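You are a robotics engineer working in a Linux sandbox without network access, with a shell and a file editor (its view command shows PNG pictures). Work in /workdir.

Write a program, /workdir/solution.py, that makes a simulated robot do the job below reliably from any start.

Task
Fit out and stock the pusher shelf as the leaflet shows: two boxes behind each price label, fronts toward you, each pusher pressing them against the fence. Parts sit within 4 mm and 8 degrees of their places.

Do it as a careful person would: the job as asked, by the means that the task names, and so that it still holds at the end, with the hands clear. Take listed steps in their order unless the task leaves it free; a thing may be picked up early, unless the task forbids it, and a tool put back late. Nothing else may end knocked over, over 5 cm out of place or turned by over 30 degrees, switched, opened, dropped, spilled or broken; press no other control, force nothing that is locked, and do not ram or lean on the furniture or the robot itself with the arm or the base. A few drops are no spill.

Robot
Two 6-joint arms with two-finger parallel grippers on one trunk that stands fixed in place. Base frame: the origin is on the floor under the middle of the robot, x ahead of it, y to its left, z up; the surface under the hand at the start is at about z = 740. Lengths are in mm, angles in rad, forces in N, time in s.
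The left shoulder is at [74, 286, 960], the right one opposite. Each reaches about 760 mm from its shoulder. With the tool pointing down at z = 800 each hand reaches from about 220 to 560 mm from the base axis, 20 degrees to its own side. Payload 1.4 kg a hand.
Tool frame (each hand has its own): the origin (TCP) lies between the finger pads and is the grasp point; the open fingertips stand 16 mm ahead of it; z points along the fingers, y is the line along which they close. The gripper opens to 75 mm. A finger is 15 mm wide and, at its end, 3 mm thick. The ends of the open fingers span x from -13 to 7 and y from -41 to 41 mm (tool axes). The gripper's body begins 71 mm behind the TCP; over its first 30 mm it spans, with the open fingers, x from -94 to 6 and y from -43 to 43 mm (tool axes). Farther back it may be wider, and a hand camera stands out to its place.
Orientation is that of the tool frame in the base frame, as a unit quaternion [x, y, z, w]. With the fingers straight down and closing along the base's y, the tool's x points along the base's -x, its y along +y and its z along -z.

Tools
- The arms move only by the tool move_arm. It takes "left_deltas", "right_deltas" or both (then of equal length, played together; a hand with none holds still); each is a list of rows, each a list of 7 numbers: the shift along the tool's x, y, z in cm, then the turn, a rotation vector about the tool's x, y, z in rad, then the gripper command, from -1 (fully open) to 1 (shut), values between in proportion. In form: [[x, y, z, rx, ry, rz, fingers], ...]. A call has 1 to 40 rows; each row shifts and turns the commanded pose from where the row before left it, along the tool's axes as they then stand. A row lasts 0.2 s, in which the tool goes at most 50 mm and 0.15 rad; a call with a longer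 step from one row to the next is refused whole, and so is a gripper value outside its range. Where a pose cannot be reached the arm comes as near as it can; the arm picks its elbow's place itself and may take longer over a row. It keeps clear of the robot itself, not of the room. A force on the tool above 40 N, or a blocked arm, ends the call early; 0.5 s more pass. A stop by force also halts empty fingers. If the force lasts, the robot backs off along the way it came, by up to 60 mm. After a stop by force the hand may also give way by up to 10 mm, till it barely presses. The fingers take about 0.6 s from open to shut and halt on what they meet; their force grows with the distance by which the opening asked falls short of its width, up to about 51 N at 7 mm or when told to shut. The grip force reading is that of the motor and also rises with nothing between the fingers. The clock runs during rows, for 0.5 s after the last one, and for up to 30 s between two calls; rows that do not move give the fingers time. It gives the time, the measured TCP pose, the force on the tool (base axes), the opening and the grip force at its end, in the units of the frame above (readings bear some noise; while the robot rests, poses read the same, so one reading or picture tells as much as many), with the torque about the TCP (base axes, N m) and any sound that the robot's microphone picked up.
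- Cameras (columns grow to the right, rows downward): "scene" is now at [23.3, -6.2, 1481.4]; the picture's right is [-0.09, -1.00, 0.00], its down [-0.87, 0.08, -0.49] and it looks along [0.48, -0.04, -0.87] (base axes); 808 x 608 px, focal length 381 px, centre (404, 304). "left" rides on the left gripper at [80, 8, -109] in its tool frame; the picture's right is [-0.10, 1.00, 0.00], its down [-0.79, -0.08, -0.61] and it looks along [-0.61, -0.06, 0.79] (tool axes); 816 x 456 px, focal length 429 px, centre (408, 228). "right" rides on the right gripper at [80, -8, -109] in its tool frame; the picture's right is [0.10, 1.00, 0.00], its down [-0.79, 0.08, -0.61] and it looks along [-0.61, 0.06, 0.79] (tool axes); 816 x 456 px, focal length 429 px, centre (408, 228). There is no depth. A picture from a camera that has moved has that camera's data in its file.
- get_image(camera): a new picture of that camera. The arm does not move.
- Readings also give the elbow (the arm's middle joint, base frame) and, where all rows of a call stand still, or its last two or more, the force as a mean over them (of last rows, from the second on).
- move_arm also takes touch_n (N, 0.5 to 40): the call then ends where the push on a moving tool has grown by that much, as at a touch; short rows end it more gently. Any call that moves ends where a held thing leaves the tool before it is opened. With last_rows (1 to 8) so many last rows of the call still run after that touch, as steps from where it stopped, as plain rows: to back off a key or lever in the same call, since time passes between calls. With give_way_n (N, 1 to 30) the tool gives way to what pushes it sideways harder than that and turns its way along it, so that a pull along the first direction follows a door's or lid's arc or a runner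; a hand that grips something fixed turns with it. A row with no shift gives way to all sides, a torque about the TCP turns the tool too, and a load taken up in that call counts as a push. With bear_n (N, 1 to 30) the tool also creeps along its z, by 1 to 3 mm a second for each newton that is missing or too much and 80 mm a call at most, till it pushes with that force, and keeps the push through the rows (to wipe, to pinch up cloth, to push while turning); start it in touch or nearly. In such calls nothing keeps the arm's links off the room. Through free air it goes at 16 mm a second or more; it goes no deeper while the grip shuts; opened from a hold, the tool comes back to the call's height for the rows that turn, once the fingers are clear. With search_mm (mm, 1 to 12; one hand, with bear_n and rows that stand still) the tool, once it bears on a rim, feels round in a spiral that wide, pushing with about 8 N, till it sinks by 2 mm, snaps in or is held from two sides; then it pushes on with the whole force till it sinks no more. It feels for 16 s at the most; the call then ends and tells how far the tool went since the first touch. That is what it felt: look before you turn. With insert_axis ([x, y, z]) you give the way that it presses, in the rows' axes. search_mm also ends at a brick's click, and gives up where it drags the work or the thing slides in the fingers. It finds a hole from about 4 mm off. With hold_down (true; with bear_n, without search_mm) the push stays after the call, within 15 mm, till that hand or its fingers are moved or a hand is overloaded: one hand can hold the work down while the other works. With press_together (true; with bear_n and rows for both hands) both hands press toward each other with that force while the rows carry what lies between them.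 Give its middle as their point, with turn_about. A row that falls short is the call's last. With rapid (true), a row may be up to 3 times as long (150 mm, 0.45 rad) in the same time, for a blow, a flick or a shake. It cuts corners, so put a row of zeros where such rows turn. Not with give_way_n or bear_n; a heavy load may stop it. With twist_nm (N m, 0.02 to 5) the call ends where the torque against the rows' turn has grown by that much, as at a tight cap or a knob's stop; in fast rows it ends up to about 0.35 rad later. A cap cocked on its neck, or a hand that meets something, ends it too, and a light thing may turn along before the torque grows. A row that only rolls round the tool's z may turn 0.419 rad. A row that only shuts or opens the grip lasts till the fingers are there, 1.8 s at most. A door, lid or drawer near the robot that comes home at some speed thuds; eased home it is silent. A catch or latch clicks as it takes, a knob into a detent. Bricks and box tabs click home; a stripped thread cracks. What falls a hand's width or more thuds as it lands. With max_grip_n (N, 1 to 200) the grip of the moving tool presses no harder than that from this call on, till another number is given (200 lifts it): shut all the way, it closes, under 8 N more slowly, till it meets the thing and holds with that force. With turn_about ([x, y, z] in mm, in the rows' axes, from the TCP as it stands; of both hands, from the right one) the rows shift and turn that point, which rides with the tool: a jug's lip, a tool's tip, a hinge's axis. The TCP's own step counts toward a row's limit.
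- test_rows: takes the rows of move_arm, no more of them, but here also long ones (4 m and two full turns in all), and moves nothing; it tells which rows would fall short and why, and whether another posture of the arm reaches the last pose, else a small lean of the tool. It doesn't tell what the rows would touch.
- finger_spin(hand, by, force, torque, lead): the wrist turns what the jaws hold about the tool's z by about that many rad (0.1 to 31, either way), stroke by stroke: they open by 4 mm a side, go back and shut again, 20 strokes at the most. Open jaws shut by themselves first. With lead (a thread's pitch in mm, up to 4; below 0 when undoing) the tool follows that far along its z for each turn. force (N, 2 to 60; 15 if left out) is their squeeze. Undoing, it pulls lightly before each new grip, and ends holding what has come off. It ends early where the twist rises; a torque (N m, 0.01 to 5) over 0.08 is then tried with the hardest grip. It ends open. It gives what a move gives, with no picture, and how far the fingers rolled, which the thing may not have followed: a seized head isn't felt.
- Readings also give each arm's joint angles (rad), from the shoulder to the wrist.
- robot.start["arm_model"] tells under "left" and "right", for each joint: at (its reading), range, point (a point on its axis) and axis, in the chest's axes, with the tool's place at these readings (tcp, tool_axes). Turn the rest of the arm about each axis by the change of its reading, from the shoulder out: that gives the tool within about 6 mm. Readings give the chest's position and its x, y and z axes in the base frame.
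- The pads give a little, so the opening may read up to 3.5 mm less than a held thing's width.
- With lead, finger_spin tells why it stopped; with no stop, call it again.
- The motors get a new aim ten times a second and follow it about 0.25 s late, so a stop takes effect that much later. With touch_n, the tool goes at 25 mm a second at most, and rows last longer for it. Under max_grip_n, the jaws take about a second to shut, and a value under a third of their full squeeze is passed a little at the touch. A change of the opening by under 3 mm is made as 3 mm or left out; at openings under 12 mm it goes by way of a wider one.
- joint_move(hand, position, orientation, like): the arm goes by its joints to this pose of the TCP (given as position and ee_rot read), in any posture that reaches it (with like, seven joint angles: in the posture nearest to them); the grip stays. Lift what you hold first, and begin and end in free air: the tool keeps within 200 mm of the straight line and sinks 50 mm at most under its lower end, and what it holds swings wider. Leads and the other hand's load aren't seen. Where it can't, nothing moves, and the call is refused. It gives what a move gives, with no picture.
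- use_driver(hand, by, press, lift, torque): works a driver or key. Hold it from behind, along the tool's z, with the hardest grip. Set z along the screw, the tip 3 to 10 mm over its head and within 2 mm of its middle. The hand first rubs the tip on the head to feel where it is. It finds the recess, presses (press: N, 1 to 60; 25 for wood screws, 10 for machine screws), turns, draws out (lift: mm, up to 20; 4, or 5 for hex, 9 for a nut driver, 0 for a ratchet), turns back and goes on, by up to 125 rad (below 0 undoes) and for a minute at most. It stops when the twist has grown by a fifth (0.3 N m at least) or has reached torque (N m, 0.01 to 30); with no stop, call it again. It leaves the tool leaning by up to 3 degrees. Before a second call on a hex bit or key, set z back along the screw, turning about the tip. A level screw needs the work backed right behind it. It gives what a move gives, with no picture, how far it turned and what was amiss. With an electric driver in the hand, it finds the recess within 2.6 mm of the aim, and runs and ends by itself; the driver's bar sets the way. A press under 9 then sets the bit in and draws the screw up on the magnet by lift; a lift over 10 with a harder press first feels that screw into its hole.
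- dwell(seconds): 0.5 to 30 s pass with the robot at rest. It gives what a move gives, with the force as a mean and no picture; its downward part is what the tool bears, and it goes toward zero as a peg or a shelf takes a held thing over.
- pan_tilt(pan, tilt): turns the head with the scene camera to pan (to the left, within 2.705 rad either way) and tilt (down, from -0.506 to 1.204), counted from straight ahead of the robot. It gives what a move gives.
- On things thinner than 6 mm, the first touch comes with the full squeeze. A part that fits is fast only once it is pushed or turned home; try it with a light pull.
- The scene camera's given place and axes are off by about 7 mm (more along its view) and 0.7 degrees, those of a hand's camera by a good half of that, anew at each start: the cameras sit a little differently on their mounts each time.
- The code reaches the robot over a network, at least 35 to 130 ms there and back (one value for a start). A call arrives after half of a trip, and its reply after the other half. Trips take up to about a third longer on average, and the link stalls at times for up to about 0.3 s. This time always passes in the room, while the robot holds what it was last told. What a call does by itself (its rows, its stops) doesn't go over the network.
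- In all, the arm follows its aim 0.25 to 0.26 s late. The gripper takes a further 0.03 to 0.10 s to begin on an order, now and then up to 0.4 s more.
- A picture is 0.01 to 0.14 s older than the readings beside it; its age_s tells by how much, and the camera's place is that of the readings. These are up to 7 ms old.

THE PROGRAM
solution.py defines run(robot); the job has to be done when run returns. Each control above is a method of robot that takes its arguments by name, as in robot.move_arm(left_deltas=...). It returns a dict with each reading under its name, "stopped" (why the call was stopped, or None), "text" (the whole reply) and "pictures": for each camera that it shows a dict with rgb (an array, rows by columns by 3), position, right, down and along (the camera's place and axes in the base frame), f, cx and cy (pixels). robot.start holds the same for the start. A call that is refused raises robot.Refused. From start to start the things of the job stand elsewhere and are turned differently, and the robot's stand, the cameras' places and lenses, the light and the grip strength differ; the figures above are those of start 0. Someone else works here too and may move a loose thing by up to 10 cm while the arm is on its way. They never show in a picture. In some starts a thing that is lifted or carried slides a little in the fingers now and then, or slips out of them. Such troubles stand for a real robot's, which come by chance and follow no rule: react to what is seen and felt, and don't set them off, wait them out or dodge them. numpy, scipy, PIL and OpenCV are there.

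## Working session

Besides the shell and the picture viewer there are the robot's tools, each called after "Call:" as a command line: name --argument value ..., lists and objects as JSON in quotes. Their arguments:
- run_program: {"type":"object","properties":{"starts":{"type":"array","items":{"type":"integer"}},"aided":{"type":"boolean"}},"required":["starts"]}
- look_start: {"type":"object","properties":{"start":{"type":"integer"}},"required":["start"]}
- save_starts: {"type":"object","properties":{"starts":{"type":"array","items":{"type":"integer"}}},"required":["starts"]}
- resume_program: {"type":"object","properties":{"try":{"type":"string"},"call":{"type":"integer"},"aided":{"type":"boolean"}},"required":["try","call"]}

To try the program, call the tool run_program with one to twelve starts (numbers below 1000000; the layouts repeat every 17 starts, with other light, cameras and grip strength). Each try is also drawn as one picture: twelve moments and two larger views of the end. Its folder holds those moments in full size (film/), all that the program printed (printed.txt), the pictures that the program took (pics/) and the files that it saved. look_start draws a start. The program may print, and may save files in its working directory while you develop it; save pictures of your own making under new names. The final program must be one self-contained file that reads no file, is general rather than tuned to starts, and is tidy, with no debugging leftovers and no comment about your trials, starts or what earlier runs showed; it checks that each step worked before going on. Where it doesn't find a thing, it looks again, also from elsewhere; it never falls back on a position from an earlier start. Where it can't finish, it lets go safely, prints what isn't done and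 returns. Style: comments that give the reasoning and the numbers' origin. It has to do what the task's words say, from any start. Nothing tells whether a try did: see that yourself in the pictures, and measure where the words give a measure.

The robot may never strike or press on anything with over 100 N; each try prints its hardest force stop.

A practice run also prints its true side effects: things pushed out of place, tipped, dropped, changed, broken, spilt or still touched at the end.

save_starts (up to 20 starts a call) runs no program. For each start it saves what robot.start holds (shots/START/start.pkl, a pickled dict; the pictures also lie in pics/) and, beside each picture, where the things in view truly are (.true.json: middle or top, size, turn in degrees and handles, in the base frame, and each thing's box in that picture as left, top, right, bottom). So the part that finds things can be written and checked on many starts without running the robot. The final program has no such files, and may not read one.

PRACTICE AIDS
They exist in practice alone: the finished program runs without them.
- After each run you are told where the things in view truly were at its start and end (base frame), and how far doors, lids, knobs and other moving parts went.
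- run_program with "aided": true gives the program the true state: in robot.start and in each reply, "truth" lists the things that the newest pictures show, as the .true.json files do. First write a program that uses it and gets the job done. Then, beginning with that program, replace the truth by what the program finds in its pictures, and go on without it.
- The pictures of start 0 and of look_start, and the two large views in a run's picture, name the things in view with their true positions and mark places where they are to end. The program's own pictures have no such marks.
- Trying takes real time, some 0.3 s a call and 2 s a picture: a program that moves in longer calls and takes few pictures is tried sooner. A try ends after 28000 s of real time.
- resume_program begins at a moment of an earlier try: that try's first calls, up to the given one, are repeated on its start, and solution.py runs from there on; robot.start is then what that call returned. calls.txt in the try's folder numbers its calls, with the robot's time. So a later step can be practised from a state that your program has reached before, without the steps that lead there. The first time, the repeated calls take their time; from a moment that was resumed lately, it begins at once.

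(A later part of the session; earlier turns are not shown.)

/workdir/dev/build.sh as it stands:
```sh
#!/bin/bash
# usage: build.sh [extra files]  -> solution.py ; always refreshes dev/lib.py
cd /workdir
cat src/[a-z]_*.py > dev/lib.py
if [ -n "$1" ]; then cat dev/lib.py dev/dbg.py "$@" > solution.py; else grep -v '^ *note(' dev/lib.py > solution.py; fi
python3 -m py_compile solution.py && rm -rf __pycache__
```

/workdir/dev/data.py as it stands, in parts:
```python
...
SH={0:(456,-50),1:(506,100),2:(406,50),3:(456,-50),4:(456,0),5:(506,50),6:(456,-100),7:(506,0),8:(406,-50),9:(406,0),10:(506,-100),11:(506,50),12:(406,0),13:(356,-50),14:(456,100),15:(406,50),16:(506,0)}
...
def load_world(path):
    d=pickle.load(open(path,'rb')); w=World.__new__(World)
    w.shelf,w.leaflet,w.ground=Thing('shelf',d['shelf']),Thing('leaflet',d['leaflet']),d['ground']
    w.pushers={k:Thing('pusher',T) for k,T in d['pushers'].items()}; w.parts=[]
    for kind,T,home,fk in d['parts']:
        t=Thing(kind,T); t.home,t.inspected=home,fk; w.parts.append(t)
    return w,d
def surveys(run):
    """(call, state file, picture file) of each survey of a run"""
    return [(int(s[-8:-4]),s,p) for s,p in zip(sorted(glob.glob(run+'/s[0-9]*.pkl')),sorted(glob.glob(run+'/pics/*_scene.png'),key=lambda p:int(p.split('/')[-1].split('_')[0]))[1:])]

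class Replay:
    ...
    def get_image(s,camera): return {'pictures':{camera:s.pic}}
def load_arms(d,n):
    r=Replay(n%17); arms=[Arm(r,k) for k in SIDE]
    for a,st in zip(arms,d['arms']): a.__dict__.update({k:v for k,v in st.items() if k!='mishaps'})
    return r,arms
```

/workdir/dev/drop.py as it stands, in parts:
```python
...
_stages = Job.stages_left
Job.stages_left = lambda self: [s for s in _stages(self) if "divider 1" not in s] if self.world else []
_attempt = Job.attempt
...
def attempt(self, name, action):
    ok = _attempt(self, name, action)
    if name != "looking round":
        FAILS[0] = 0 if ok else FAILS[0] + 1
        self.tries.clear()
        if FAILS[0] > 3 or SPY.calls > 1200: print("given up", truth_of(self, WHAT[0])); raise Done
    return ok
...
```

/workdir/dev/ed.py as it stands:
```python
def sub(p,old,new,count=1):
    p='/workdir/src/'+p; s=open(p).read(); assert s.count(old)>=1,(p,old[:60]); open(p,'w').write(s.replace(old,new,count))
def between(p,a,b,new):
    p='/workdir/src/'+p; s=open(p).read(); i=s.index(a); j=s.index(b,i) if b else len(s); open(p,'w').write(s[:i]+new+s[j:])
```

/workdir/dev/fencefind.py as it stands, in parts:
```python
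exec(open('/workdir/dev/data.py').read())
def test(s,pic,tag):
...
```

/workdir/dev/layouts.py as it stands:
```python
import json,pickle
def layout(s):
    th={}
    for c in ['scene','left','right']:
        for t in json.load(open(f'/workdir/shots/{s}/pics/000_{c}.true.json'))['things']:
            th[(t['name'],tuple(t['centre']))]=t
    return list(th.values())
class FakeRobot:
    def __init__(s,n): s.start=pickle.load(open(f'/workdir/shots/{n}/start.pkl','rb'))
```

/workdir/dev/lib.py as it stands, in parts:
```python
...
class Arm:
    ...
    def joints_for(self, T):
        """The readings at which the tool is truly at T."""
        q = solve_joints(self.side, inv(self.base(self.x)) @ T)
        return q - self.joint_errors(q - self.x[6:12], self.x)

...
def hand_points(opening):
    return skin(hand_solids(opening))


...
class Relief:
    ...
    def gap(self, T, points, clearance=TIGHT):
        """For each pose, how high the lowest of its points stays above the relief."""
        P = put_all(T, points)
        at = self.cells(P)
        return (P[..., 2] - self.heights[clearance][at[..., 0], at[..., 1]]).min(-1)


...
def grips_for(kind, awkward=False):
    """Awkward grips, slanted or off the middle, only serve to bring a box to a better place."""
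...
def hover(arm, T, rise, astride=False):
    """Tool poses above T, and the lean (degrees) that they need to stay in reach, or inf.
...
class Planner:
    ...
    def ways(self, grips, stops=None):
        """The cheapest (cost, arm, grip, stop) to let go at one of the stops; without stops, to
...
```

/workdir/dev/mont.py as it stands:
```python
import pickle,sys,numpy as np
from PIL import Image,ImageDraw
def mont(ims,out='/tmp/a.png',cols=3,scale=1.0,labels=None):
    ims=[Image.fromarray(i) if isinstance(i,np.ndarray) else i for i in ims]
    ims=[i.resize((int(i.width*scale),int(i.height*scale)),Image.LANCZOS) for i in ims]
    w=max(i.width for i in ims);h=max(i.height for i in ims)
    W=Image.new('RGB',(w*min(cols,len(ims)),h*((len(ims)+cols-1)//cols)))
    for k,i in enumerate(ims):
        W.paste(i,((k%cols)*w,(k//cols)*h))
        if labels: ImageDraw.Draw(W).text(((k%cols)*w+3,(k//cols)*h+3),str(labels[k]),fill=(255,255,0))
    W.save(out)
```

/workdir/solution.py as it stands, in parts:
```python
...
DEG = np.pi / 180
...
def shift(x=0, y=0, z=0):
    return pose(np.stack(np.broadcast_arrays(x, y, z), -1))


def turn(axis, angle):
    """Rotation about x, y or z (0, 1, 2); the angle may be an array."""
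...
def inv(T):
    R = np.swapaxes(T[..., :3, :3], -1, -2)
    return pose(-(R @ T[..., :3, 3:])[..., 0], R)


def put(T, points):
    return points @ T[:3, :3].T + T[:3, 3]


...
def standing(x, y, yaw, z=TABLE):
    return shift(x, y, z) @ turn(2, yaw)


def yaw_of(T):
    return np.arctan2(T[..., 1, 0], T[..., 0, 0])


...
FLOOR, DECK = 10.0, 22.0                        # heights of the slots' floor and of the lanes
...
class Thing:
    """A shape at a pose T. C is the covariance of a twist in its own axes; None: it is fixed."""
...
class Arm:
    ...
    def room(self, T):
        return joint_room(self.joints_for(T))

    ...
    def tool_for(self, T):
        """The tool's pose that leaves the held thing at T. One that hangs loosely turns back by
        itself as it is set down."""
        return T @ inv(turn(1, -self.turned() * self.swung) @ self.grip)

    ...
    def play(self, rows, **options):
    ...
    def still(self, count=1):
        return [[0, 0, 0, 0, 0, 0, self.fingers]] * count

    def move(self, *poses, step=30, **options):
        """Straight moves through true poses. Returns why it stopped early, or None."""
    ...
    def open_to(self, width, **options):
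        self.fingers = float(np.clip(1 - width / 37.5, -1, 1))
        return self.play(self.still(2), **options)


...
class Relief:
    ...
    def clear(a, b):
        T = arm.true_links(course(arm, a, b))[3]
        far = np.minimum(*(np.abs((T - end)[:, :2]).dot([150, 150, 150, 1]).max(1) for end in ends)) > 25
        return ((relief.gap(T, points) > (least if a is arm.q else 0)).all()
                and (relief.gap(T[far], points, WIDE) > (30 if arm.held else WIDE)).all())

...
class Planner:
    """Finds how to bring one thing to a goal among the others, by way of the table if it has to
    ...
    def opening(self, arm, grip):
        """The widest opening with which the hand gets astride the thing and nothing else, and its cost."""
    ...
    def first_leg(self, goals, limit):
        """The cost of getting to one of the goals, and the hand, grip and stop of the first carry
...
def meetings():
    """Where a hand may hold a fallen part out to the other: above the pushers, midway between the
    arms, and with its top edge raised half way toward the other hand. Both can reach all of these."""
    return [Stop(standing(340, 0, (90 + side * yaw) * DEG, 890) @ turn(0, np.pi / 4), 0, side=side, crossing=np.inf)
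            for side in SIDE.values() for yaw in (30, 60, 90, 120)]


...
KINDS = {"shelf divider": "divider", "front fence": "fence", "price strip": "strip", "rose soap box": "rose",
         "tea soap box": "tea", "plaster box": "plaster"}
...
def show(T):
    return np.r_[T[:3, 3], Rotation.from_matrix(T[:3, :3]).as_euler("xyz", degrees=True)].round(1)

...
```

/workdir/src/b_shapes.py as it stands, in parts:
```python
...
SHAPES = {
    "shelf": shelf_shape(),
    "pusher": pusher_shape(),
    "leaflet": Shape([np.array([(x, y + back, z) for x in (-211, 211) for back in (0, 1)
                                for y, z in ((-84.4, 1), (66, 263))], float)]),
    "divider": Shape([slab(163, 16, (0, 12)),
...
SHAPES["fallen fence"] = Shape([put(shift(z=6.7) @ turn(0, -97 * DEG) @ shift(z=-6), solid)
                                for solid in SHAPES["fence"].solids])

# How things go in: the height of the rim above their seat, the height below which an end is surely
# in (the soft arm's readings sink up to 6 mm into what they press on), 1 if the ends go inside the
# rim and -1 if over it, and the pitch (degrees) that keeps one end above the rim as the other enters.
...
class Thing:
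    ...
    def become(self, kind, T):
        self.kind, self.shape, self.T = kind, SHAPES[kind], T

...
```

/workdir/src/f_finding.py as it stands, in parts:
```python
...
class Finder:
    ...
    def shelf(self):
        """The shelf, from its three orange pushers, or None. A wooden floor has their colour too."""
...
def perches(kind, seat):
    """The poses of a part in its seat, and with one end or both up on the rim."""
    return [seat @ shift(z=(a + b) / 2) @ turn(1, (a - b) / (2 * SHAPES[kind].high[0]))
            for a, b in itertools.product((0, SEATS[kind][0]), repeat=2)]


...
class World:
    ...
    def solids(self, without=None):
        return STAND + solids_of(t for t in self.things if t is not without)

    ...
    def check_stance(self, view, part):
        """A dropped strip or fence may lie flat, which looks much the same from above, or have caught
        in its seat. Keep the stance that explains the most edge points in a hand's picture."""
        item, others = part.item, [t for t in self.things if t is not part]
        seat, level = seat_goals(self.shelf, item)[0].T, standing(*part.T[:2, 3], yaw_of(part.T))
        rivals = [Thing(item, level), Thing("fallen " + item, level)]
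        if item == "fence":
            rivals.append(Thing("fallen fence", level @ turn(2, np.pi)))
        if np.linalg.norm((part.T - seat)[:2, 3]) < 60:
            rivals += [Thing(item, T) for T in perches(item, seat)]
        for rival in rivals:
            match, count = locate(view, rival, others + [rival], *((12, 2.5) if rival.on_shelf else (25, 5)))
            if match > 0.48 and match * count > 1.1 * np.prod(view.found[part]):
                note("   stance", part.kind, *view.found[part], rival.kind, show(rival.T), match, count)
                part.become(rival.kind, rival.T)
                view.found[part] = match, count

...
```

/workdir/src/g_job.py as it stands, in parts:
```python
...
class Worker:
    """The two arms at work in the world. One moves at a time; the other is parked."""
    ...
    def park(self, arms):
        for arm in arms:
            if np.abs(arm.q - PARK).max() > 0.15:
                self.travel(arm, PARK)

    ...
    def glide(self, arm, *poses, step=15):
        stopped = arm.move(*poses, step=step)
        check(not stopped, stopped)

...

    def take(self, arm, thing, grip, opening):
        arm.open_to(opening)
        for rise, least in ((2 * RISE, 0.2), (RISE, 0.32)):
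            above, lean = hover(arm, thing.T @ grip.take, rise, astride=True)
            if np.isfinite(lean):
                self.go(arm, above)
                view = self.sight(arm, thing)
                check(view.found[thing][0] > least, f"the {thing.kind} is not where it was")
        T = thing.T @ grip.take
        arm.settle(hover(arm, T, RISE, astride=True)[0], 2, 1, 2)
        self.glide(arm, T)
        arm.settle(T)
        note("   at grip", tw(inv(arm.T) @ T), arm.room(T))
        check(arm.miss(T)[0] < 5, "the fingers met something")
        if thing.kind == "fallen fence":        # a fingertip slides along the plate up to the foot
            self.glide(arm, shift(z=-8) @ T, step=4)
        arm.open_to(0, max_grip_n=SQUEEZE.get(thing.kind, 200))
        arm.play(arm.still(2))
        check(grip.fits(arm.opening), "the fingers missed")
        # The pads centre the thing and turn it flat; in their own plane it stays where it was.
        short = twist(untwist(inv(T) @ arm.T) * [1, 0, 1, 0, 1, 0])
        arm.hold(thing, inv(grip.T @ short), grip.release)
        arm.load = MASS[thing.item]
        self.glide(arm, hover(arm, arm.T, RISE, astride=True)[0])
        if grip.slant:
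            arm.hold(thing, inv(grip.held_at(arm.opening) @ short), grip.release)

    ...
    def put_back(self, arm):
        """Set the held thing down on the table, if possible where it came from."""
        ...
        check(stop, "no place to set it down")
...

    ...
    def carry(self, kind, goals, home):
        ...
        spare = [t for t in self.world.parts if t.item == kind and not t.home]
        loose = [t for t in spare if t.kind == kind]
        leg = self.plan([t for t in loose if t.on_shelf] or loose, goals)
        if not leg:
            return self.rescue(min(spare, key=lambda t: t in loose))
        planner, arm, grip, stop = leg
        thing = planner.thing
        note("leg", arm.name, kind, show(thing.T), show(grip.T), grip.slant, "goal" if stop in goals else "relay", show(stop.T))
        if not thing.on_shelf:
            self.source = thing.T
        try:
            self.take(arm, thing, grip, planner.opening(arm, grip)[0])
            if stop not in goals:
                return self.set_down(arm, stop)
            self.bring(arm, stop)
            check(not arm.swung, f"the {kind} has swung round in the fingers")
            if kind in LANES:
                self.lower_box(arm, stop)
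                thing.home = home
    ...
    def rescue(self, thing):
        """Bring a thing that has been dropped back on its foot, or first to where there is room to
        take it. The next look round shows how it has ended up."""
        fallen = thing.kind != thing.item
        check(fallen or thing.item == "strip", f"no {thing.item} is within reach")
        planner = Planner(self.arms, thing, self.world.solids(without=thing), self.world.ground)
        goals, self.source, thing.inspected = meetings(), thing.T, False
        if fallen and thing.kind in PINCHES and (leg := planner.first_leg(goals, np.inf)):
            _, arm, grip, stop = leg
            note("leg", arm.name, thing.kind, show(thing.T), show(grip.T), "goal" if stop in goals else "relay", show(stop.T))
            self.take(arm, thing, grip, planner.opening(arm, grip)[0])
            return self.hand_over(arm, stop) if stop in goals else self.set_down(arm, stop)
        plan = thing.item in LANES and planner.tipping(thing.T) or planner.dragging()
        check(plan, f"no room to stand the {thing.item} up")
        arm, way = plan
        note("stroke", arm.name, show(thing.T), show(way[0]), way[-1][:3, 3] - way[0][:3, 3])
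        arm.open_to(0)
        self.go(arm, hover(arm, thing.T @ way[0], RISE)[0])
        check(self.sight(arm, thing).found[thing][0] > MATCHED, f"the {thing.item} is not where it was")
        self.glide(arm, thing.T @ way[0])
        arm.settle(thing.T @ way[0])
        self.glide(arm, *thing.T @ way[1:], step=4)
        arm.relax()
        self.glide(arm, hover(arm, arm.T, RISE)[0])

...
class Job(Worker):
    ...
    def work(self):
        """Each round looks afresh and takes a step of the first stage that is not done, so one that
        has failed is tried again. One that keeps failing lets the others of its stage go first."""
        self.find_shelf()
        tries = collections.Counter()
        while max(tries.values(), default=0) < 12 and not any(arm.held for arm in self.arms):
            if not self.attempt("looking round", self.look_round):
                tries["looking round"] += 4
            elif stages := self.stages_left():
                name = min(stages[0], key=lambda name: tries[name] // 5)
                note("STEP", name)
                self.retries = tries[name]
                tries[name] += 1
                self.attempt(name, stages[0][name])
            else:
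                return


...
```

View /workdir/runs/057_start214/film.png

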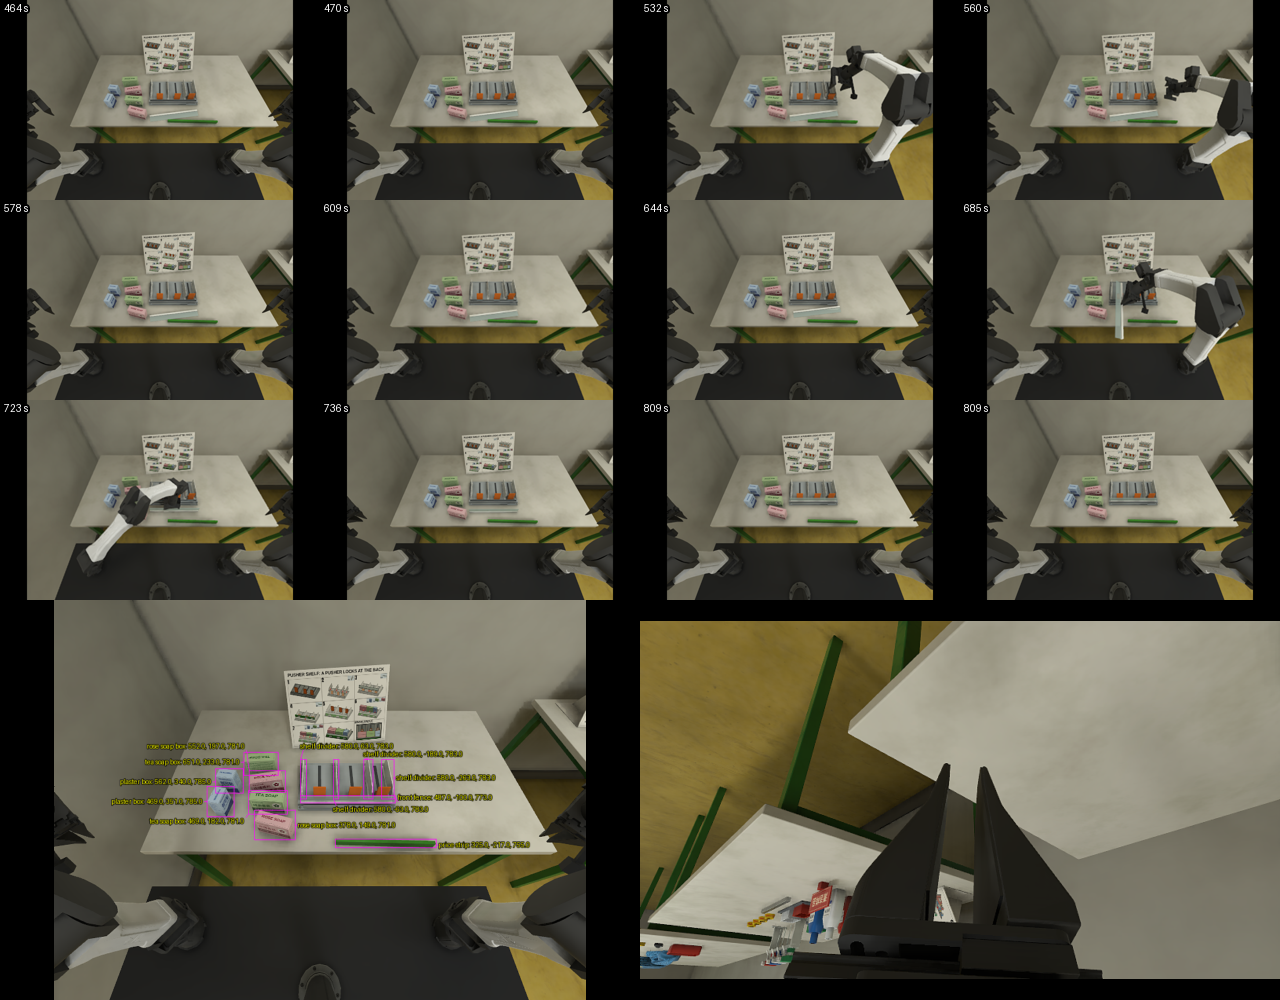

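```bash
cd /workdir; cat > dev/dropfence.py <<'E'

# ---- lets the fence go at a random moment of its carry, again and again
import random
DROPS = 5
def truth_of(job, item):
    job.park(job.arms); job.robot.get_image(camera="scene")
    S = SPY.frame @ job.world.shelf.T
    return [((np.array(t["centre"]) - S[:3, 3]).round().tolist(), t["yaw"], t["tilt"]) for t in SPY.truth or [] if KINDS.get(t["name"]) == item]

class Done(Exception): pass
_seat = Worker.seat_part
DROPPED = [0]
def seat_part(self, arm, stop):
    global DROPS
    if arm.held.kind == "fence":
        if DROPS == 0:
            print("fine"); self.put_back(arm); raise Done
        DROPS -= 1
        x, z = random.choice([(random.uniform(-55, -14), random.uniform(30, 60)), (random.uniform(-16, -4), random.uniform(18, 32))])
        T = shift(x, random.uniform(-8, 8), z) @ stop.T @ turn(2, random.uniform(-2, 2) * DEG) @ turn(0, random.uniform(-3, 3) * DEG)
        if DROPS % 5 == 2: T = shift(-75, 0, 30) @ stop.T @ turn(0, random.choice((-30, 30)) * DEG)
        self.glide(arm, arm.tool_for(T))
        print("drop", SPY.calls, show(inv(self.world.shelf.T) @ T)[[0, 2]].round(), end=" ")
        held, arm.held = arm.held, None
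        arm.open_to(16); arm.move(shift(z=40) @ arm.T); arm.held = held; DROPPED[0] = 1
        held.T = T
        try: arm.open_to(0); arm.play(arm.still(3))
        finally: held.T = standing(*T[:2, 3], yaw_of(T))
    return _seat(self, arm, stop)
Worker.seat_part = seat_part
_look = Job.look_round
def look_round(self):
    if DROPPED[0]: print("  ->", truth_of(self, "fence")); DROPPED[0] = 0
    _look(self)
Job.look_round = look_round
_stages = Job.stages_left
Job.stages_left = lambda self: [s for s in _stages(self) if "divider 1" not in s] if self.world else []
_attempt = Job.attempt
FAILS = [0]
def attempt(self, name, action):
    ok = _attempt(self, name, action)
    FAILS[0] = FAILS[0] + 1 if not ok else 0 if name != "looking round" else FAILS[0]
    if FAILS[0] > (1 if name == "looking round" else 3) or SPY.calls > 900: print("given up", truth_of(self, "fence")); raise Done
    self.tries.clear()
    return ok
Job.attempt = attempt
_run2 = run
def run(robot):
    with contextlib.suppress(Done): _run2(robot)
E
python3 - <<'E'
exec(open('dev/ed.py').read())
sub('f_finding.py','''            rivals += [Thing(item, T) for T in perches(item, seat)]
        for rival''','''            rivals += [Thing(item, T) for T in perches(item, seat)]
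            if item == "fence":                 # tipped forward, its foot on the slot's wall and its plate on the rib
                rivals.append(Thing("fallen fence", self.shelf.T @ standing(-32, 0, np.pi / 2, DECK) @ turn(0, 7 * DEG)))
        for rival''')
s=open('dev/dropfence.py').read()
s=s.replace("    self.tries.clear()\n","")
open('dev/dropfence.py','w').write(s)
E
dev/build.sh dev/log.py dev/dropfence.py; sed -i 's/while max(tries.values(), default=0) < 12/while max(tries.values(), default=0) < 40/' solution.py; grep -n 'note("STEP"' src/g_job.py
```

```text
637:                note("STEP", name)
```

Call:
run_program --starts '[0,2,6,7,9,13]' --aided true

```text
start 0: the program ran to its end; ended at 468 s after 215 calls; force stops 0; side effects: none; picture: runs/058_start0/film.png
truly, at the start (base frame, mm): shelf divider middle [461.0, -290.0, 773.0], turned -95.0 degrees; shelf divider middle [360.0, -353.0, 773.0], turned -80.0 degrees; shelf divider middle [430.0, -412.0, 773.0], turned -87.0 degrees; shelf divider middle [427.0, -508.0, 773.0], turned -80.0 degrees; front fence middle [381.0, -72.0, 763.0], turned -89.0 degrees; rose soap box middle [302.0, 168.0, 781.0], turned -88.0 degrees; rose soap box middle [491.0, 240.0, 781.0], turned -101.0 degrees; tea soap box middle [377.0, 250.0, 781.0], turned -82.0 degrees; tea soap box middle [641.0, 254.0, 781.0], turned 92.0 degrees; plaster box middle [431.0, 363.0, 785.0], turned -84.0 degrees; plaster box middle [555.0, 397.0, 785.0], turned -116.0 degrees; price strip middle [314.0, -143.0, 755.0], turned -95.0 degrees; left pusher middle [456.0, 50.0, 788.0], slid to -0.0 (shut 0.0, open 135.0); right pusher middle [456.0, -176.0, 788.0], slid to -0.0 (shut 0.0, open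 135.0); middle pusher middle [456.0, -76.0, 788.0], slid to -0.0 (shut 0.0, open 135.0)
truly, at the end (base frame, mm): shelf divider middle [461.0, -290.0, 773.0], turned -95.0 degrees; shelf divider middle [360.0, -353.0, 773.0], turned -80.0 degrees; shelf divider middle [430.0, -412.0, 773.0], turned -87.0 degrees; shelf divider middle [427.0, -508.0, 773.0], turned -80.0 degrees; front fence middle [407.0, -51.0, 760.0], turned -90.0 degrees; rose soap box middle [302.0, 168.0, 781.0], turned -88.0 degrees; rose soap box middle [491.0, 240.0, 781.0], turned -101.0 degrees; tea soap box middle [377.0, 250.0, 781.0], turned -82.0 degrees; tea soap box middle [641.0, 254.0, 781.0], turned 92.0 degrees; plaster box middle [431.0, 363.0, 785.0], turned -84.0 degrees; plaster box middle [555.0, 397.0, 785.0], turned -116.0 degrees; price strip middle [314.0, -143.0, 755.0], turned -95.0 degrees
truly, parts that move: left pusher slides from 0 (shut) to 135 (open) mm: -0 at the start, -0 to -0 on the way, -0 at the end; right pusher slides from 0 (shut) to 135 (open) mm: -0 at the start, -0 to -0 on the way, -0 at the end; middle pusher slides from 0 (shut) to 135 (open) mm: -0 at the start, -0 to -0 on the way, -0 at the end
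drop 119 [-34.  41.] fence: the fence has slipped out of the fingers
  -> [([-49.0, -1.0, 20.0], -90.0, 144)]
looking round: not found standing on the table: fence
given up [([-49.0, -1.0, 20.0], -90.0, 144)]
real 505 cpu 168 calls 215

start 2: the program ran to its end; ended at 486 s after 219 calls; force stops 0; side effects: none; picture: runs/058_start2/film.png
truly, at the start (base frame, mm): shelf divider middle [433.0, -164.0, 773.0], turned -87.0 degrees; shelf divider middle [300.0, -256.0, 773.0], turned -102.0 degrees; shelf divider middle [502.0, -287.0, 773.0], turned -92.0 degrees; shelf divider middle [508.0, -402.0, 773.0], turned -114.0 degrees; front fence middle [296.0, 124.0, 763.0], turned -87.0 degrees; rose soap box middle [269.0, 379.0, 781.0], turned -89.0 degrees; rose soap box middle [441.0, 330.0, 781.0], turned -83.0 degrees; tea soap box middle [359.0, 316.0, 781.0], turned -88.0 degrees; tea soap box middle [553.0, 352.0, 781.0], turned -92.0 degrees; plaster box middle [362.0, 482.0, 785.0], turned -91.0 degrees; plaster box middle [485.0, 474.0, 785.0], turned -94.0 degrees; price strip middle [235.0, -26.0, 755.0], turned -89.0 degrees; left pusher middle [406.0, 150.0, 788.0], slid to -0.0 (shut 0.0, open 135.0); right pusher middle [406.0, -76.0, 788.0], slid to -0.0 (shut 0.0, open 135.0); middle pusher middle [406.0, 24.0, 788.0], slid to -0.0 (shut 0.0, open 135.0)
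truly, at the end (base frame, mm): shelf divider middle [433.0, -164.0, 773.0], turned -87.0 degrees; shelf divider middle [300.0, -256.0, 773.0], turned -102.0 degrees; shelf divider middle [502.0, -287.0, 773.0], turned -92.0 degrees; shelf divider middle [508.0, -402.0, 773.0], turned -114.0 degrees; front fence middle [357.0, 50.0, 760.0], turned -90.0 degrees; rose soap box middle [269.0, 379.0, 781.0], turned -89.0 degrees; rose soap box middle [441.0, 330.0, 781.0], turned -83.0 degrees; tea soap box middle [359.0, 316.0, 781.0], turned -88.0 degrees; tea soap box middle [553.0, 352.0, 781.0], turned -92.0 degrees; plaster box middle [362.0, 482.0, 785.0], turned -91.0 degrees; plaster box middle [485.0, 474.0, 785.0], turned -94.0 degrees; price strip middle [235.0, -26.0, 755.0], turned -89.0 degrees; left pusher middle [406.0, 150.0, 788.0], slid to -0.0 (shut 0.0, open 135.0)
truly, parts that move: left pusher slides from 0 (shut) to 135 (open) mm: -0 at the start, -0 to -0 on the way, -0 at the end; right pusher slides from 0 (shut) to 135 (open) mm: -0 at the start, -0 to -0 on the way, -0 at the end; middle pusher slides from 0 (shut) to 135 (open) mm: -0 at the start, -0 to -0 on the way, -0 at the end
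drop 120 [-33.  40.] fence: the fence has slipped out of the fingers
  -> [([-49.0, 0.0, 20.0], -90.0, 144)]
fence: the fence is not where it was
looking round: not found standing on the table: fence
given up [([-49.0, 0.0, 20.0], -90.0, 144)]
real 522 cpu 177 calls 219

start 6: the program ran to its end; ended at 332 s after 164 calls; force stops 0; side effects: none; picture: runs/058_start6/film.png
truly, at the start (base frame, mm): shelf divider middle [426.0, -339.0, 773.0], turned -88.0 degrees; shelf divider middle [415.0, -406.0, 773.0], turned -91.0 degrees; shelf divider middle [501.0, -449.0, 773.0], turned -89.0 degrees; shelf divider middle [408.0, -548.0, 773.0], turned -101.0 degrees; front fence middle [371.0, -85.0, 763.0], turned -95.0 degrees; rose soap box middle [356.0, 204.0, 781.0], turned -90.0 degrees; rose soap box middle [491.0, 166.0, 781.0], turned -94.0 degrees; tea soap box middle [428.0, 206.0, 781.0], turned -90.0 degrees; tea soap box middle [596.0, 205.0, 781.0], turned 68.0 degrees; plaster box middle [435.0, 356.0, 785.0], turned -76.0 degrees; plaster box middle [621.0, 337.0, 785.0], turned -100.0 degrees; price strip middle [327.0, -62.0, 755.0], turned -90.0 degrees; right pusher middle [456.0, -226.0, 788.0], slid to -0.0 (shut 0.0, open 135.0); left pusher middle [456.0, 0.0, 788.0], slid to -0.0 (shut 0.0, open 135.0); middle pusher middle [456.0, -126.0, 788.0], slid to -0.0 (shut 0.0, open 135.0)
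truly, at the end (base frame, mm): shelf divider middle [426.0, -339.0, 773.0], turned -88.0 degrees; shelf divider middle [415.0, -406.0, 773.0], turned -91.0 degrees; shelf divider middle [501.0, -449.0, 773.0], turned -89.0 degrees; shelf divider middle [408.0, -548.0, 773.0], turned -101.0 degrees; front fence middle [352.0, -93.0, 745.0], turned -90.0 degrees; rose soap box middle [356.0, 204.0, 781.0], turned -90.0 degrees; rose soap box middle [491.0, 166.0, 781.0], turned -94.0 degrees; tea soap box middle [428.0, 206.0, 781.0], turned -90.0 degrees; tea soap box middle [596.0, 205.0, 781.0], turned 68.0 degrees; plaster box middle [435.0, 356.0, 785.0], turned -76.0 degrees; plaster box middle [621.0, 337.0, 785.0], turned -100.0 degrees; price strip middle [321.0, -62.0, 755.0], turned -91.0 degrees; right pusher middle [456.0, -226.0, 788.0], slid to -0.0 (shut 0.0, open 135.0)
truly, parts that move: right pusher slides from 0 (shut) to 135 (open) mm: -0 at the start, -0 to -0 on the way, -0 at the end; left pusher slides from 0 (shut) to 135 (open) mm: -0 at the start, -0 to -0 on the way, -0 at the end; middle pusher slides from 0 (shut) to 135 (open) mm: -0 at the start, -0 to -0 on the way, -0 at the end
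drop 113 [-25.  41.] fence: the fence has slipped out of the fingers
  -> [([-27.0, 3.0, 45.0], -91.0, 0)]
drop 145 [-69.  46.] fence: the fence has slipped out of the fingers
  -> [([-104.0, 7.0, 5.0], -90.0, 97)]
given up [([-104.0, 7.0, 5.0], -90.0, 97)]
real 429 cpu 137 calls 164

start 7: the program ran to its end; ended at 473 s after 217 calls; force stops 0; side effects: none; picture: runs/058_start7/film.png
truly, at the start (base frame, mm): shelf divider middle [576.0, -231.0, 773.0], turned -79.0 degrees; shelf divider middle [571.0, -309.0, 773.0], turned -94.0 degrees; shelf divider middle [472.0, -359.0, 773.0], turned -92.0 degrees; shelf divider middle [530.0, -443.0, 773.0], turned -66.0 degrees; front fence middle [426.0, -33.0, 763.0], turned -92.0 degrees; rose soap box middle [359.0, 276.0, 781.0], turned -76.0 degrees; rose soap box middle [536.0, 297.0, 781.0], turned -83.0 degrees; tea soap box middle [445.0, 286.0, 781.0], turned -80.0 degrees; tea soap box middle [709.0, 312.0, 781.0], turned -117.0 degrees; plaster box middle [399.0, 421.0, 785.0], turned -89.0 degrees; plaster box middle [579.0, 429.0, 785.0], turned -95.0 degrees; price strip middle [337.0, -26.0, 755.0], turned 87.0 degrees; right pusher middle [506.0, -126.0, 788.0], slid to -0.0 (shut 0.0, open 135.0); middle pusher middle [506.0, -26.0, 788.0], slid to -0.0 (shut 0.0, open 135.0); left pusher middle [506.0, 100.0, 788.0], slid to -0.0 (shut 0.0, open 135.0)
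truly, at the end (base frame, mm): shelf divider middle [576.0, -231.0, 773.0], turned -79.0 degrees; shelf divider middle [571.0, -309.0, 773.0], turned -94.0 degrees; shelf divider middle [472.0, -359.0, 773.0], turned -92.0 degrees; shelf divider middle [530.0, -443.0, 773.0], turned -66.0 degrees; front fence middle [457.0, -5.0, 760.0], turned -90.0 degrees; rose soap box middle [359.0, 276.0, 781.0], turned -76.0 degrees; rose soap box middle [536.0, 297.0, 781.0], turned -83.0 degrees; tea soap box middle [445.0, 286.0, 781.0], turned -80.0 degrees; tea soap box middle [709.0, 312.0, 781.0], turned -117.0 degrees; plaster box middle [399.0, 421.0, 785.0], turned -89.0 degrees; plaster box middle [579.0, 429.0, 785.0], turned -95.0 degrees; price strip middle [337.0, -26.0, 755.0], turned 87.0 degrees
truly, parts that move: right pusher slides from 0 (shut) to 135 (open) mm: -0 at the start, -0 to -0 on the way, -0 at the end; middle pusher slides from 0 (shut) to 135 (open) mm: -0 at the start, -0 to -0 on the way, -0 at the end; left pusher slides from 0 (shut) to 135 (open) mm: -0 at the start, -0 to -0 on the way, -0 at the end
drop 117 [-34.  69.] fence: the fence has slipped out of the fingers
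  -> [([-49.0, -5.0, 20.0], -90.0, 144)]
fence: the fence is not where it was
looking round: not found standing on the table: fence
given up [([-49.0, -5.0, 20.0], -90.0, 144)]
real 525 cpu 178 calls 217

start 9: the program ran to its end; ended at 340 s after 166 calls; force stops 0; side effects: none; picture: runs/058_start9/film.png
truly, at the start (base frame, mm): shelf divider middle [435.0, -228.0, 773.0], turned -98.0 degrees; shelf divider middle [441.0, -289.0, 773.0], turned -91.0 degrees; shelf divider middle [342.0, -354.0, 773.0], turned -99.0 degrees; shelf divider middle [450.0, -465.0, 773.0], turned -122.0 degrees; front fence middle [316.0, -29.0, 763.0], turned -90.0 degrees; rose soap box middle [271.0, 301.0, 781.0], turned -94.0 degrees; rose soap box middle [443.0, 293.0, 781.0], turned 120.0 degrees; tea soap box middle [346.0, 292.0, 781.0], turned 94.0 degrees; tea soap box middle [600.0, 311.0, 781.0], turned -75.0 degrees; plaster box middle [290.0, 445.0, 785.0], turned -90.0 degrees; plaster box middle [571.0, 448.0, 785.0], turned -55.0 degrees; price strip middle [239.0, -61.0, 755.0], turned 86.0 degrees; right pusher middle [406.0, -126.0, 788.0], slid to -0.0 (shut 0.0, open 135.0); middle pusher middle [406.0, -26.0, 788.0], slid to -0.0 (shut 0.0, open 135.0); left pusher middle [406.0, 100.0, 788.0], slid to -0.0 (shut 0.0, open 135.0)
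truly, at the end (base frame, mm): shelf divider middle [435.0, -228.0, 773.0], turned -98.0 degrees; shelf divider middle [441.0, -289.0, 773.0], turned -91.0 degrees; shelf divider middle [342.0, -354.0, 773.0], turned -99.0 degrees; shelf divider middle [450.0, -465.0, 773.0], turned -122.0 degrees; front fence middle [379.0, -2.0, 785.0], turned -88.0 degrees; rose soap box middle [271.0, 301.0, 781.0], turned -94.0 degrees; rose soap box middle [443.0, 293.0, 781.0], turned 120.0 degrees; tea soap box middle [346.0, 292.0, 781.0], turned 94.0 degrees; tea soap box middle [600.0, 311.0, 781.0], turned -75.0 degrees; plaster box middle [290.0, 445.0, 785.0], turned -90.0 degrees; plaster box middle [571.0, 448.0, 785.0], turned -55.0 degrees; price strip middle [239.0, -61.0, 755.0], turned 86.0 degrees
truly, parts that move: right pusher slides from 0 (shut) to 135 (open) mm: -0 at the start, -0 to -0 on the way, -0 at the end; middle pusher slides from 0 (shut) to 135 (open) mm: -0 at the start, -0 to -0 on the way, -0 at the end; left pusher slides from 0 (shut) to 135 (open) mm: -0 at the start, -0 to -0 on the way, -0 at the end
drop 112 [-68.  57.] fence: the fence has slipped out of the fingers
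  -> [([-68.0, -9.0, 23.0], -89.0, 0)]
drop 145 [-26.  29.] fence: the fence has slipped out of the fingers
  -> [([-27.0, -2.0, 45.0], -88.0, 0)]
given up [([-27.0, -2.0, 45.0], -88.0, 0)]
real 456 cpu 153 calls 166

start 13: the program ran to its end; ended at 293 s after 138 calls; force stops 0; side effects: none; picture: runs/058_start13/film.png
truly, at the start (base frame, mm): shelf divider middle [423.0, -276.0, 773.0], turned -84.0 degrees; shelf divider middle [413.0, -325.0, 773.0], turned -92.0 degrees; shelf divider middle [421.0, -410.0, 773.0], turned -105.0 degrees; shelf divider middle [252.0, -491.0, 773.0], turned -92.0 degrees; front fence middle [265.0, -46.0, 763.0], turned -88.0 degrees; rose soap box middle [252.0, 217.0, 781.0], turned -92.0 degrees; rose soap box middle [384.0, 210.0, 781.0], turned -91.0 degrees; tea soap box middle [323.0, 230.0, 781.0], turned -92.0 degrees; tea soap box middle [498.0, 257.0, 781.0], turned 2.0 degrees; plaster box middle [210.0, 339.0, 785.0], turned -85.0 degrees; plaster box middle [282.0, 387.0, 785.0], turned -115.0 degrees; price strip middle [222.0, -129.0, 755.0], turned -88.0 degrees; right pusher middle [356.0, -176.0, 788.0], slid to -0.0 (shut 0.0, open 135.0); left pusher middle [356.0, 50.0, 788.0], slid to -0.0 (shut 0.0, open 135.0); middle pusher middle [356.0, -76.0, 788.0], slid to -0.0 (shut 0.0, open 135.0); leaflet middle [688.0, -49.0, 873.0], turned -93.0 degrees
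truly, at the end (base frame, mm): shelf divider middle [423.0, -276.0, 773.0], turned -84.0 degrees; shelf divider middle [413.0, -325.0, 773.0], turned -92.0 degrees; shelf divider middle [421.0, -410.0, 773.0], turned -105.0 degrees; shelf divider middle [252.0, -491.0, 773.0], turned -92.0 degrees; front fence middle [307.0, -48.0, 760.0], turned -90.0 degrees; rose soap box middle [252.0, 217.0, 781.0], turned -92.0 degrees; rose soap box middle [384.0, 210.0, 781.0], turned -91.0 degrees; tea soap box middle [323.0, 230.0, 781.0], turned -92.0 degrees; tea soap box middle [498.0, 257.0, 781.0], turned 2.0 degrees; plaster box middle [210.0, 339.0, 785.0], turned -85.0 degrees; plaster box middle [282.0, 387.0, 785.0], turned -115.0 degrees; price strip middle [222.0, -129.0, 755.0], turned -88.0 degrees; right pusher middle [356.0, -176.0, 788.0], slid to -0.0 (shut 0.0, open 135.0)
truly, parts that move: right pusher slides from 0 (shut) to 135 (open) mm: -0 at the start, -0 to -0 on the way, -0 at the end; left pusher slides from 0 (shut) to 135 (open) mm: -0 at the start, -0 to -0 on the way, -0 at the end; middle pusher slides from 0 (shut) to 135 (open) mm: -0 at the start, -0 to -0 on the way, -0 at the end
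drop 110 [-32.  29.] fence: the fence has slipped out of the fingers
  -> [([-49.0, 2.0, 20.0], -90.0, 144)]
fence: no room to stand the fence up
given up [([-49.0, 2.0, 20.0], -90.0, 144)]
real 386 cpu 124 calls 138
```

```bash
cd /workdir; python3 - <<'E'
exec(open('dev/ed.py').read())
sub('f_finding.py','''            if item == "fence":                 # tipped forward, its foot on the slot's wall and its plate on the rib
                rivals.append(Thing("fallen fence", self.shelf.T @ standing(-32, 0, np.pi / 2, DECK) @ turn(0, 7 * DEG)))
''','')
sub('f_finding.py','''            rivals.append(Thing("fallen fence", level @ turn(2, np.pi)))
''','''            rivals += [Thing("fallen fence", T) for T in (level @ turn(2, np.pi), self.shelf.T @ HOOKED)]
''')
sub('b_shapes.py','''                                for solid in SHAPES["fence"].solids])
''','''                                for solid in SHAPES["fence"].solids])
# Its pose if it has tipped off the shelf's front: the top edge on the table, the shoulder on the rib.
HOOKED = standing(-34.1, 0, np.pi / 2, 29.2) @ turn(0, -47 * DEG)
''')
sub('g_job.py','''            self.glide(arm, shift(z=-8) @ T, step=4)
        arm.open_to(0''','''            self.glide(arm, thing.T @ shift(z=-8) @ grip.take, step=4)
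        arm.open_to(0''')
sub('g_job.py','''    def take(self, arm, thing, grip, opening):
        arm.open_to(opening)
''','''    def take(self, arm, thing, grip, opening):
        if not thing.on_shelf:
            self.source = thing.T
        arm.open_to(opening)
''')
sub('g_job.py','''        if not thing.on_shelf:
            self.source = thing.T
        try:''','''        try:''')
sub('g_job.py','''goals, self.source, thing.inspected = meetings(), thing.T, False''','''goals, thing.inspected = meetings(), False''')
s=open('dev/dropfence.py').read()
s=s.replace('''    FAILS[0] = FAILS[0] + 1 if not ok else 0 if name != "looking round" else FAILS[0]
    if FAILS[0] > (1 if name == "looking round" else 3) or SPY.calls > 900:''','''    FAILS[0] = FAILS[0] + 1 if not ok else 0 if name != "looking round" else FAILS[0]
    if DROPPED[0]: FAILS[0] = 0
    if FAILS[0] > 2 or (name == "looking round" and not ok) or SPY.calls > 900:''')
open('dev/dropfence.py','w').write(s)
E
cat > /tmp/t.py <<'E'
exec(open('/workdir/dev/data.py').read())
F=SHAPES['fallen fence']; print(put(HOOKED,F.corners)[:, [0,2]].round(1)[[0,1,2,3,8,9,10,11]].tolist(), put(HOOKED@shift(z=6.7)@turn(0,-97*DEG)@shift(z=-6),np.array([0,0,23.])))
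for run in ['046_start%d'%n for n in (166,167,168,169,170,171,172,173,174,175,176,181)]:
    n=int(run.split('start')[1])
    for call,s,p in surveys('/workdir/runs/'+run):
        w,d=load_world(s)
        if sum(bool(t.home) for t in w.parts)==4: break
    r,arms=load_arms(d,n); f=[t for t in w.parts if t.kind=='fence'][0]
    f.become('fallen fence',w.shelf.T@HOOKED)
    t0=time.time(); pl=Planner(arms,f,w.solids(without=f),w.ground); g=meetings(); leg=pl.first_leg(g,np.inf)
    print(n%17,SH[n%17],leg and (round(leg[0],1),leg[1].name,show(leg[2].T),leg[3] in g,pl.opening(leg[1],leg[2]),leg[1].room(f.T@leg[2].T).round(2)),round(time.time()-t0,1))
E
dev/build.sh dev/log.py dev/dropfence.py; sed -i 's/while max(tries.values(), default=0) < 12/while max(tries.values(), default=0) < 40/' solution.py; OMP_NUM_THREADS=1 python3 /tmp/t.py
```

```text
[[-40.3, 42.2], [-47.4, 32.4], [-30.6, 35.1], [-37.7, 25.4], [-44.0, 30.0], [-64.0, 2.5], [-41.1, 27.9], [-61.1, 0.4]] [-48.99   0.    20.02]
13 (356, -50) None 1.4
14 (456, 100) (np.float64(0.6), 'right', array([-15. ,   0. ,  25.5, 180. ,   0. , 180. ]), True, (np.float64(38.0), np.int64(0)), np.float64(0.83)) 1.5
15 (406, 50) (np.float64(0.6), 'right', array([-15. ,   0. ,  25.5, 180. ,   0. , 180. ]), True, (np.float64(38.0), np.int64(0)), np.float64(0.81)) 1.1
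16 (506, 0) (np.float64(0.6), 'left', array([-15. ,   0. ,  25.5, 180. ,   0. ,  -0. ]), True, (np.float64(38.0), np.int64(0)), np.float64(0.91)) 1.2
0 (456, -50) (np.float64(0.6), 'left', array([-15. ,   0. ,  25.5, 180. ,   0. ,  -0. ]), True, (np.float64(38.0), np.int64(0)), np.float64(0.83)) 1.8
1 (506, 100) (np.float64(0.6), 'right', array([-15. ,   0. ,  25.5, 180. ,   0. , 180. ]), True, (np.float64(38.0), np.int64(0)), np.float64(0.74)) 1.2
2 (406, 50) (np.float64(0.6), 'right', array([-15. ,   0. ,  25.5, 180. ,   0. , 180. ]), True, (np.float64(38.0), np.int64(0)), np.float64(0.81)) 1.0
3 (456, -50) (np.float64(0.6), 'left', array([-15. ,   0. ,  25.5, 180. ,   0. ,  -0. ]), True, (np.float64(38.0), np.int64(0)), np.float64(0.83)) 1.2
4 (456, 0) (np.float64(0.6), 'right', array([ 15. ,   0. ,  25.5, 180. ,   0. , 180. ]), True, (np.float64(38.0), np.int64(0)), np.float64(0.87)) 1.1
5 (506, 50) (np.float64(0.6), 'left', array([-15. ,   0. ,  25.5, 180. ,   0. ,  -0. ]), True, (np.float64(38.0), np.int64(0)), np.float64(0.9)) 1.8
6 (456, -100) (np.float64(0.6), 'left', array([ 15. ,  -0. ,  25.5, 180. ,   0. ,  -0. ]), True, (np.float64(38.0), np.int64(0)), np.float64(0.85)) 1.2
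11 (506, 50) (np.float64(0.6), 'right', array([-15. ,   0. ,  25.5, 180. ,   0. , 180. ]), True, (np.float64(38.0), np.int64(0)), np.float64(0.93)) 1.8
```

```bash
cd /workdir; cat > /tmp/t.py <<'E'
exec(open('/workdir/dev/data.py').read())
run='046_start166'; n=166
for call,s,p in surveys('/workdir/runs/'+run):
    w,d=load_world(s)
    if sum(bool(t.home) for t in w.parts)==4: break
r,arms=load_arms(d,n); f=[t for t in w.parts if t.kind=='fence'][0]
f.become('fallen fence',w.shelf.T@HOOKED)
pl=Planner(arms,f,w.solids(without=f),w.ground); G=grips_for('fallen fence')
print(len(pl.ways(G)),len(pl.ways(G,meetings())))
for a in arms:
    T=f.T@np.array([g.take for g in G]); room=a.room(T)
    for k in np.argsort(-room)[:4]:
        print(a.name,show(G[k].T),room[k].round(2),a.joints_for(T[k]).round(2),hover(a,T[k],45,True)[1],pl.opening(a,G[k]),pl.others.gap(T[k],hand_points(38)).round(1))
print([(t.kind,show(inv(w.shelf.T)@t.T)) for t in w.parts if t.kind=='strip'])
E
OMP_NUM_THREADS=1 python3 /tmp/t.py
```

```text
0 265
left [-60.    0.   25.5 180.   20.   -0. ] 0.91 [ 1.27  0.76  1.89 -0.19  2.16 -0.67] 0.0 (0, inf) -14.1
left [-15.    0.   25.5 180.   10.   -0. ] 0.85 [ 1.26  0.73  1.91 -0.01  2.26 -0.58] 0.0 (0, inf) -14.7
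left [-30.    0.   25.5 180.   10.   -0. ] 0.84 [ 1.27  0.77  1.83  0.04  2.26 -0.57] 0.0 (0, inf) -14.7
left [-45.    0.   25.5 180.   10.   -0. ] 0.84 [ 1.28  0.81  1.75  0.09  2.27 -0.56] 0.0 (0, inf) -14.7
right [ 60.    0.   25.5 180.    0.  180. ] 0.77 [ 1.21  0.69  1.99  0.15  2.33 -0.42] 0.0 (0, inf) 20.6
right [ 45.    0.   25.5 180.    0.  180. ] 0.74 [ 1.2   0.66  2.06  0.09  2.33 -0.44] 0.0 (0, inf) 20.6
right [ 15.    0.   25.5 180.  -10.  180. ] 0.71 [ 1.18  0.71  1.99  0.33  2.4  -0.32] 0.0 (0, inf) 20.0
right [ 30.    0.   25.5 180.  -10.  180. ] 0.7 [ 1.19  0.74  1.91  0.38  2.4  -0.29] 0.0 (0, inf) 20.0
[('strip', array([-133.6,  -79.1,   -0. ,   -0. ,   -0. ,  -88.1]))]
```

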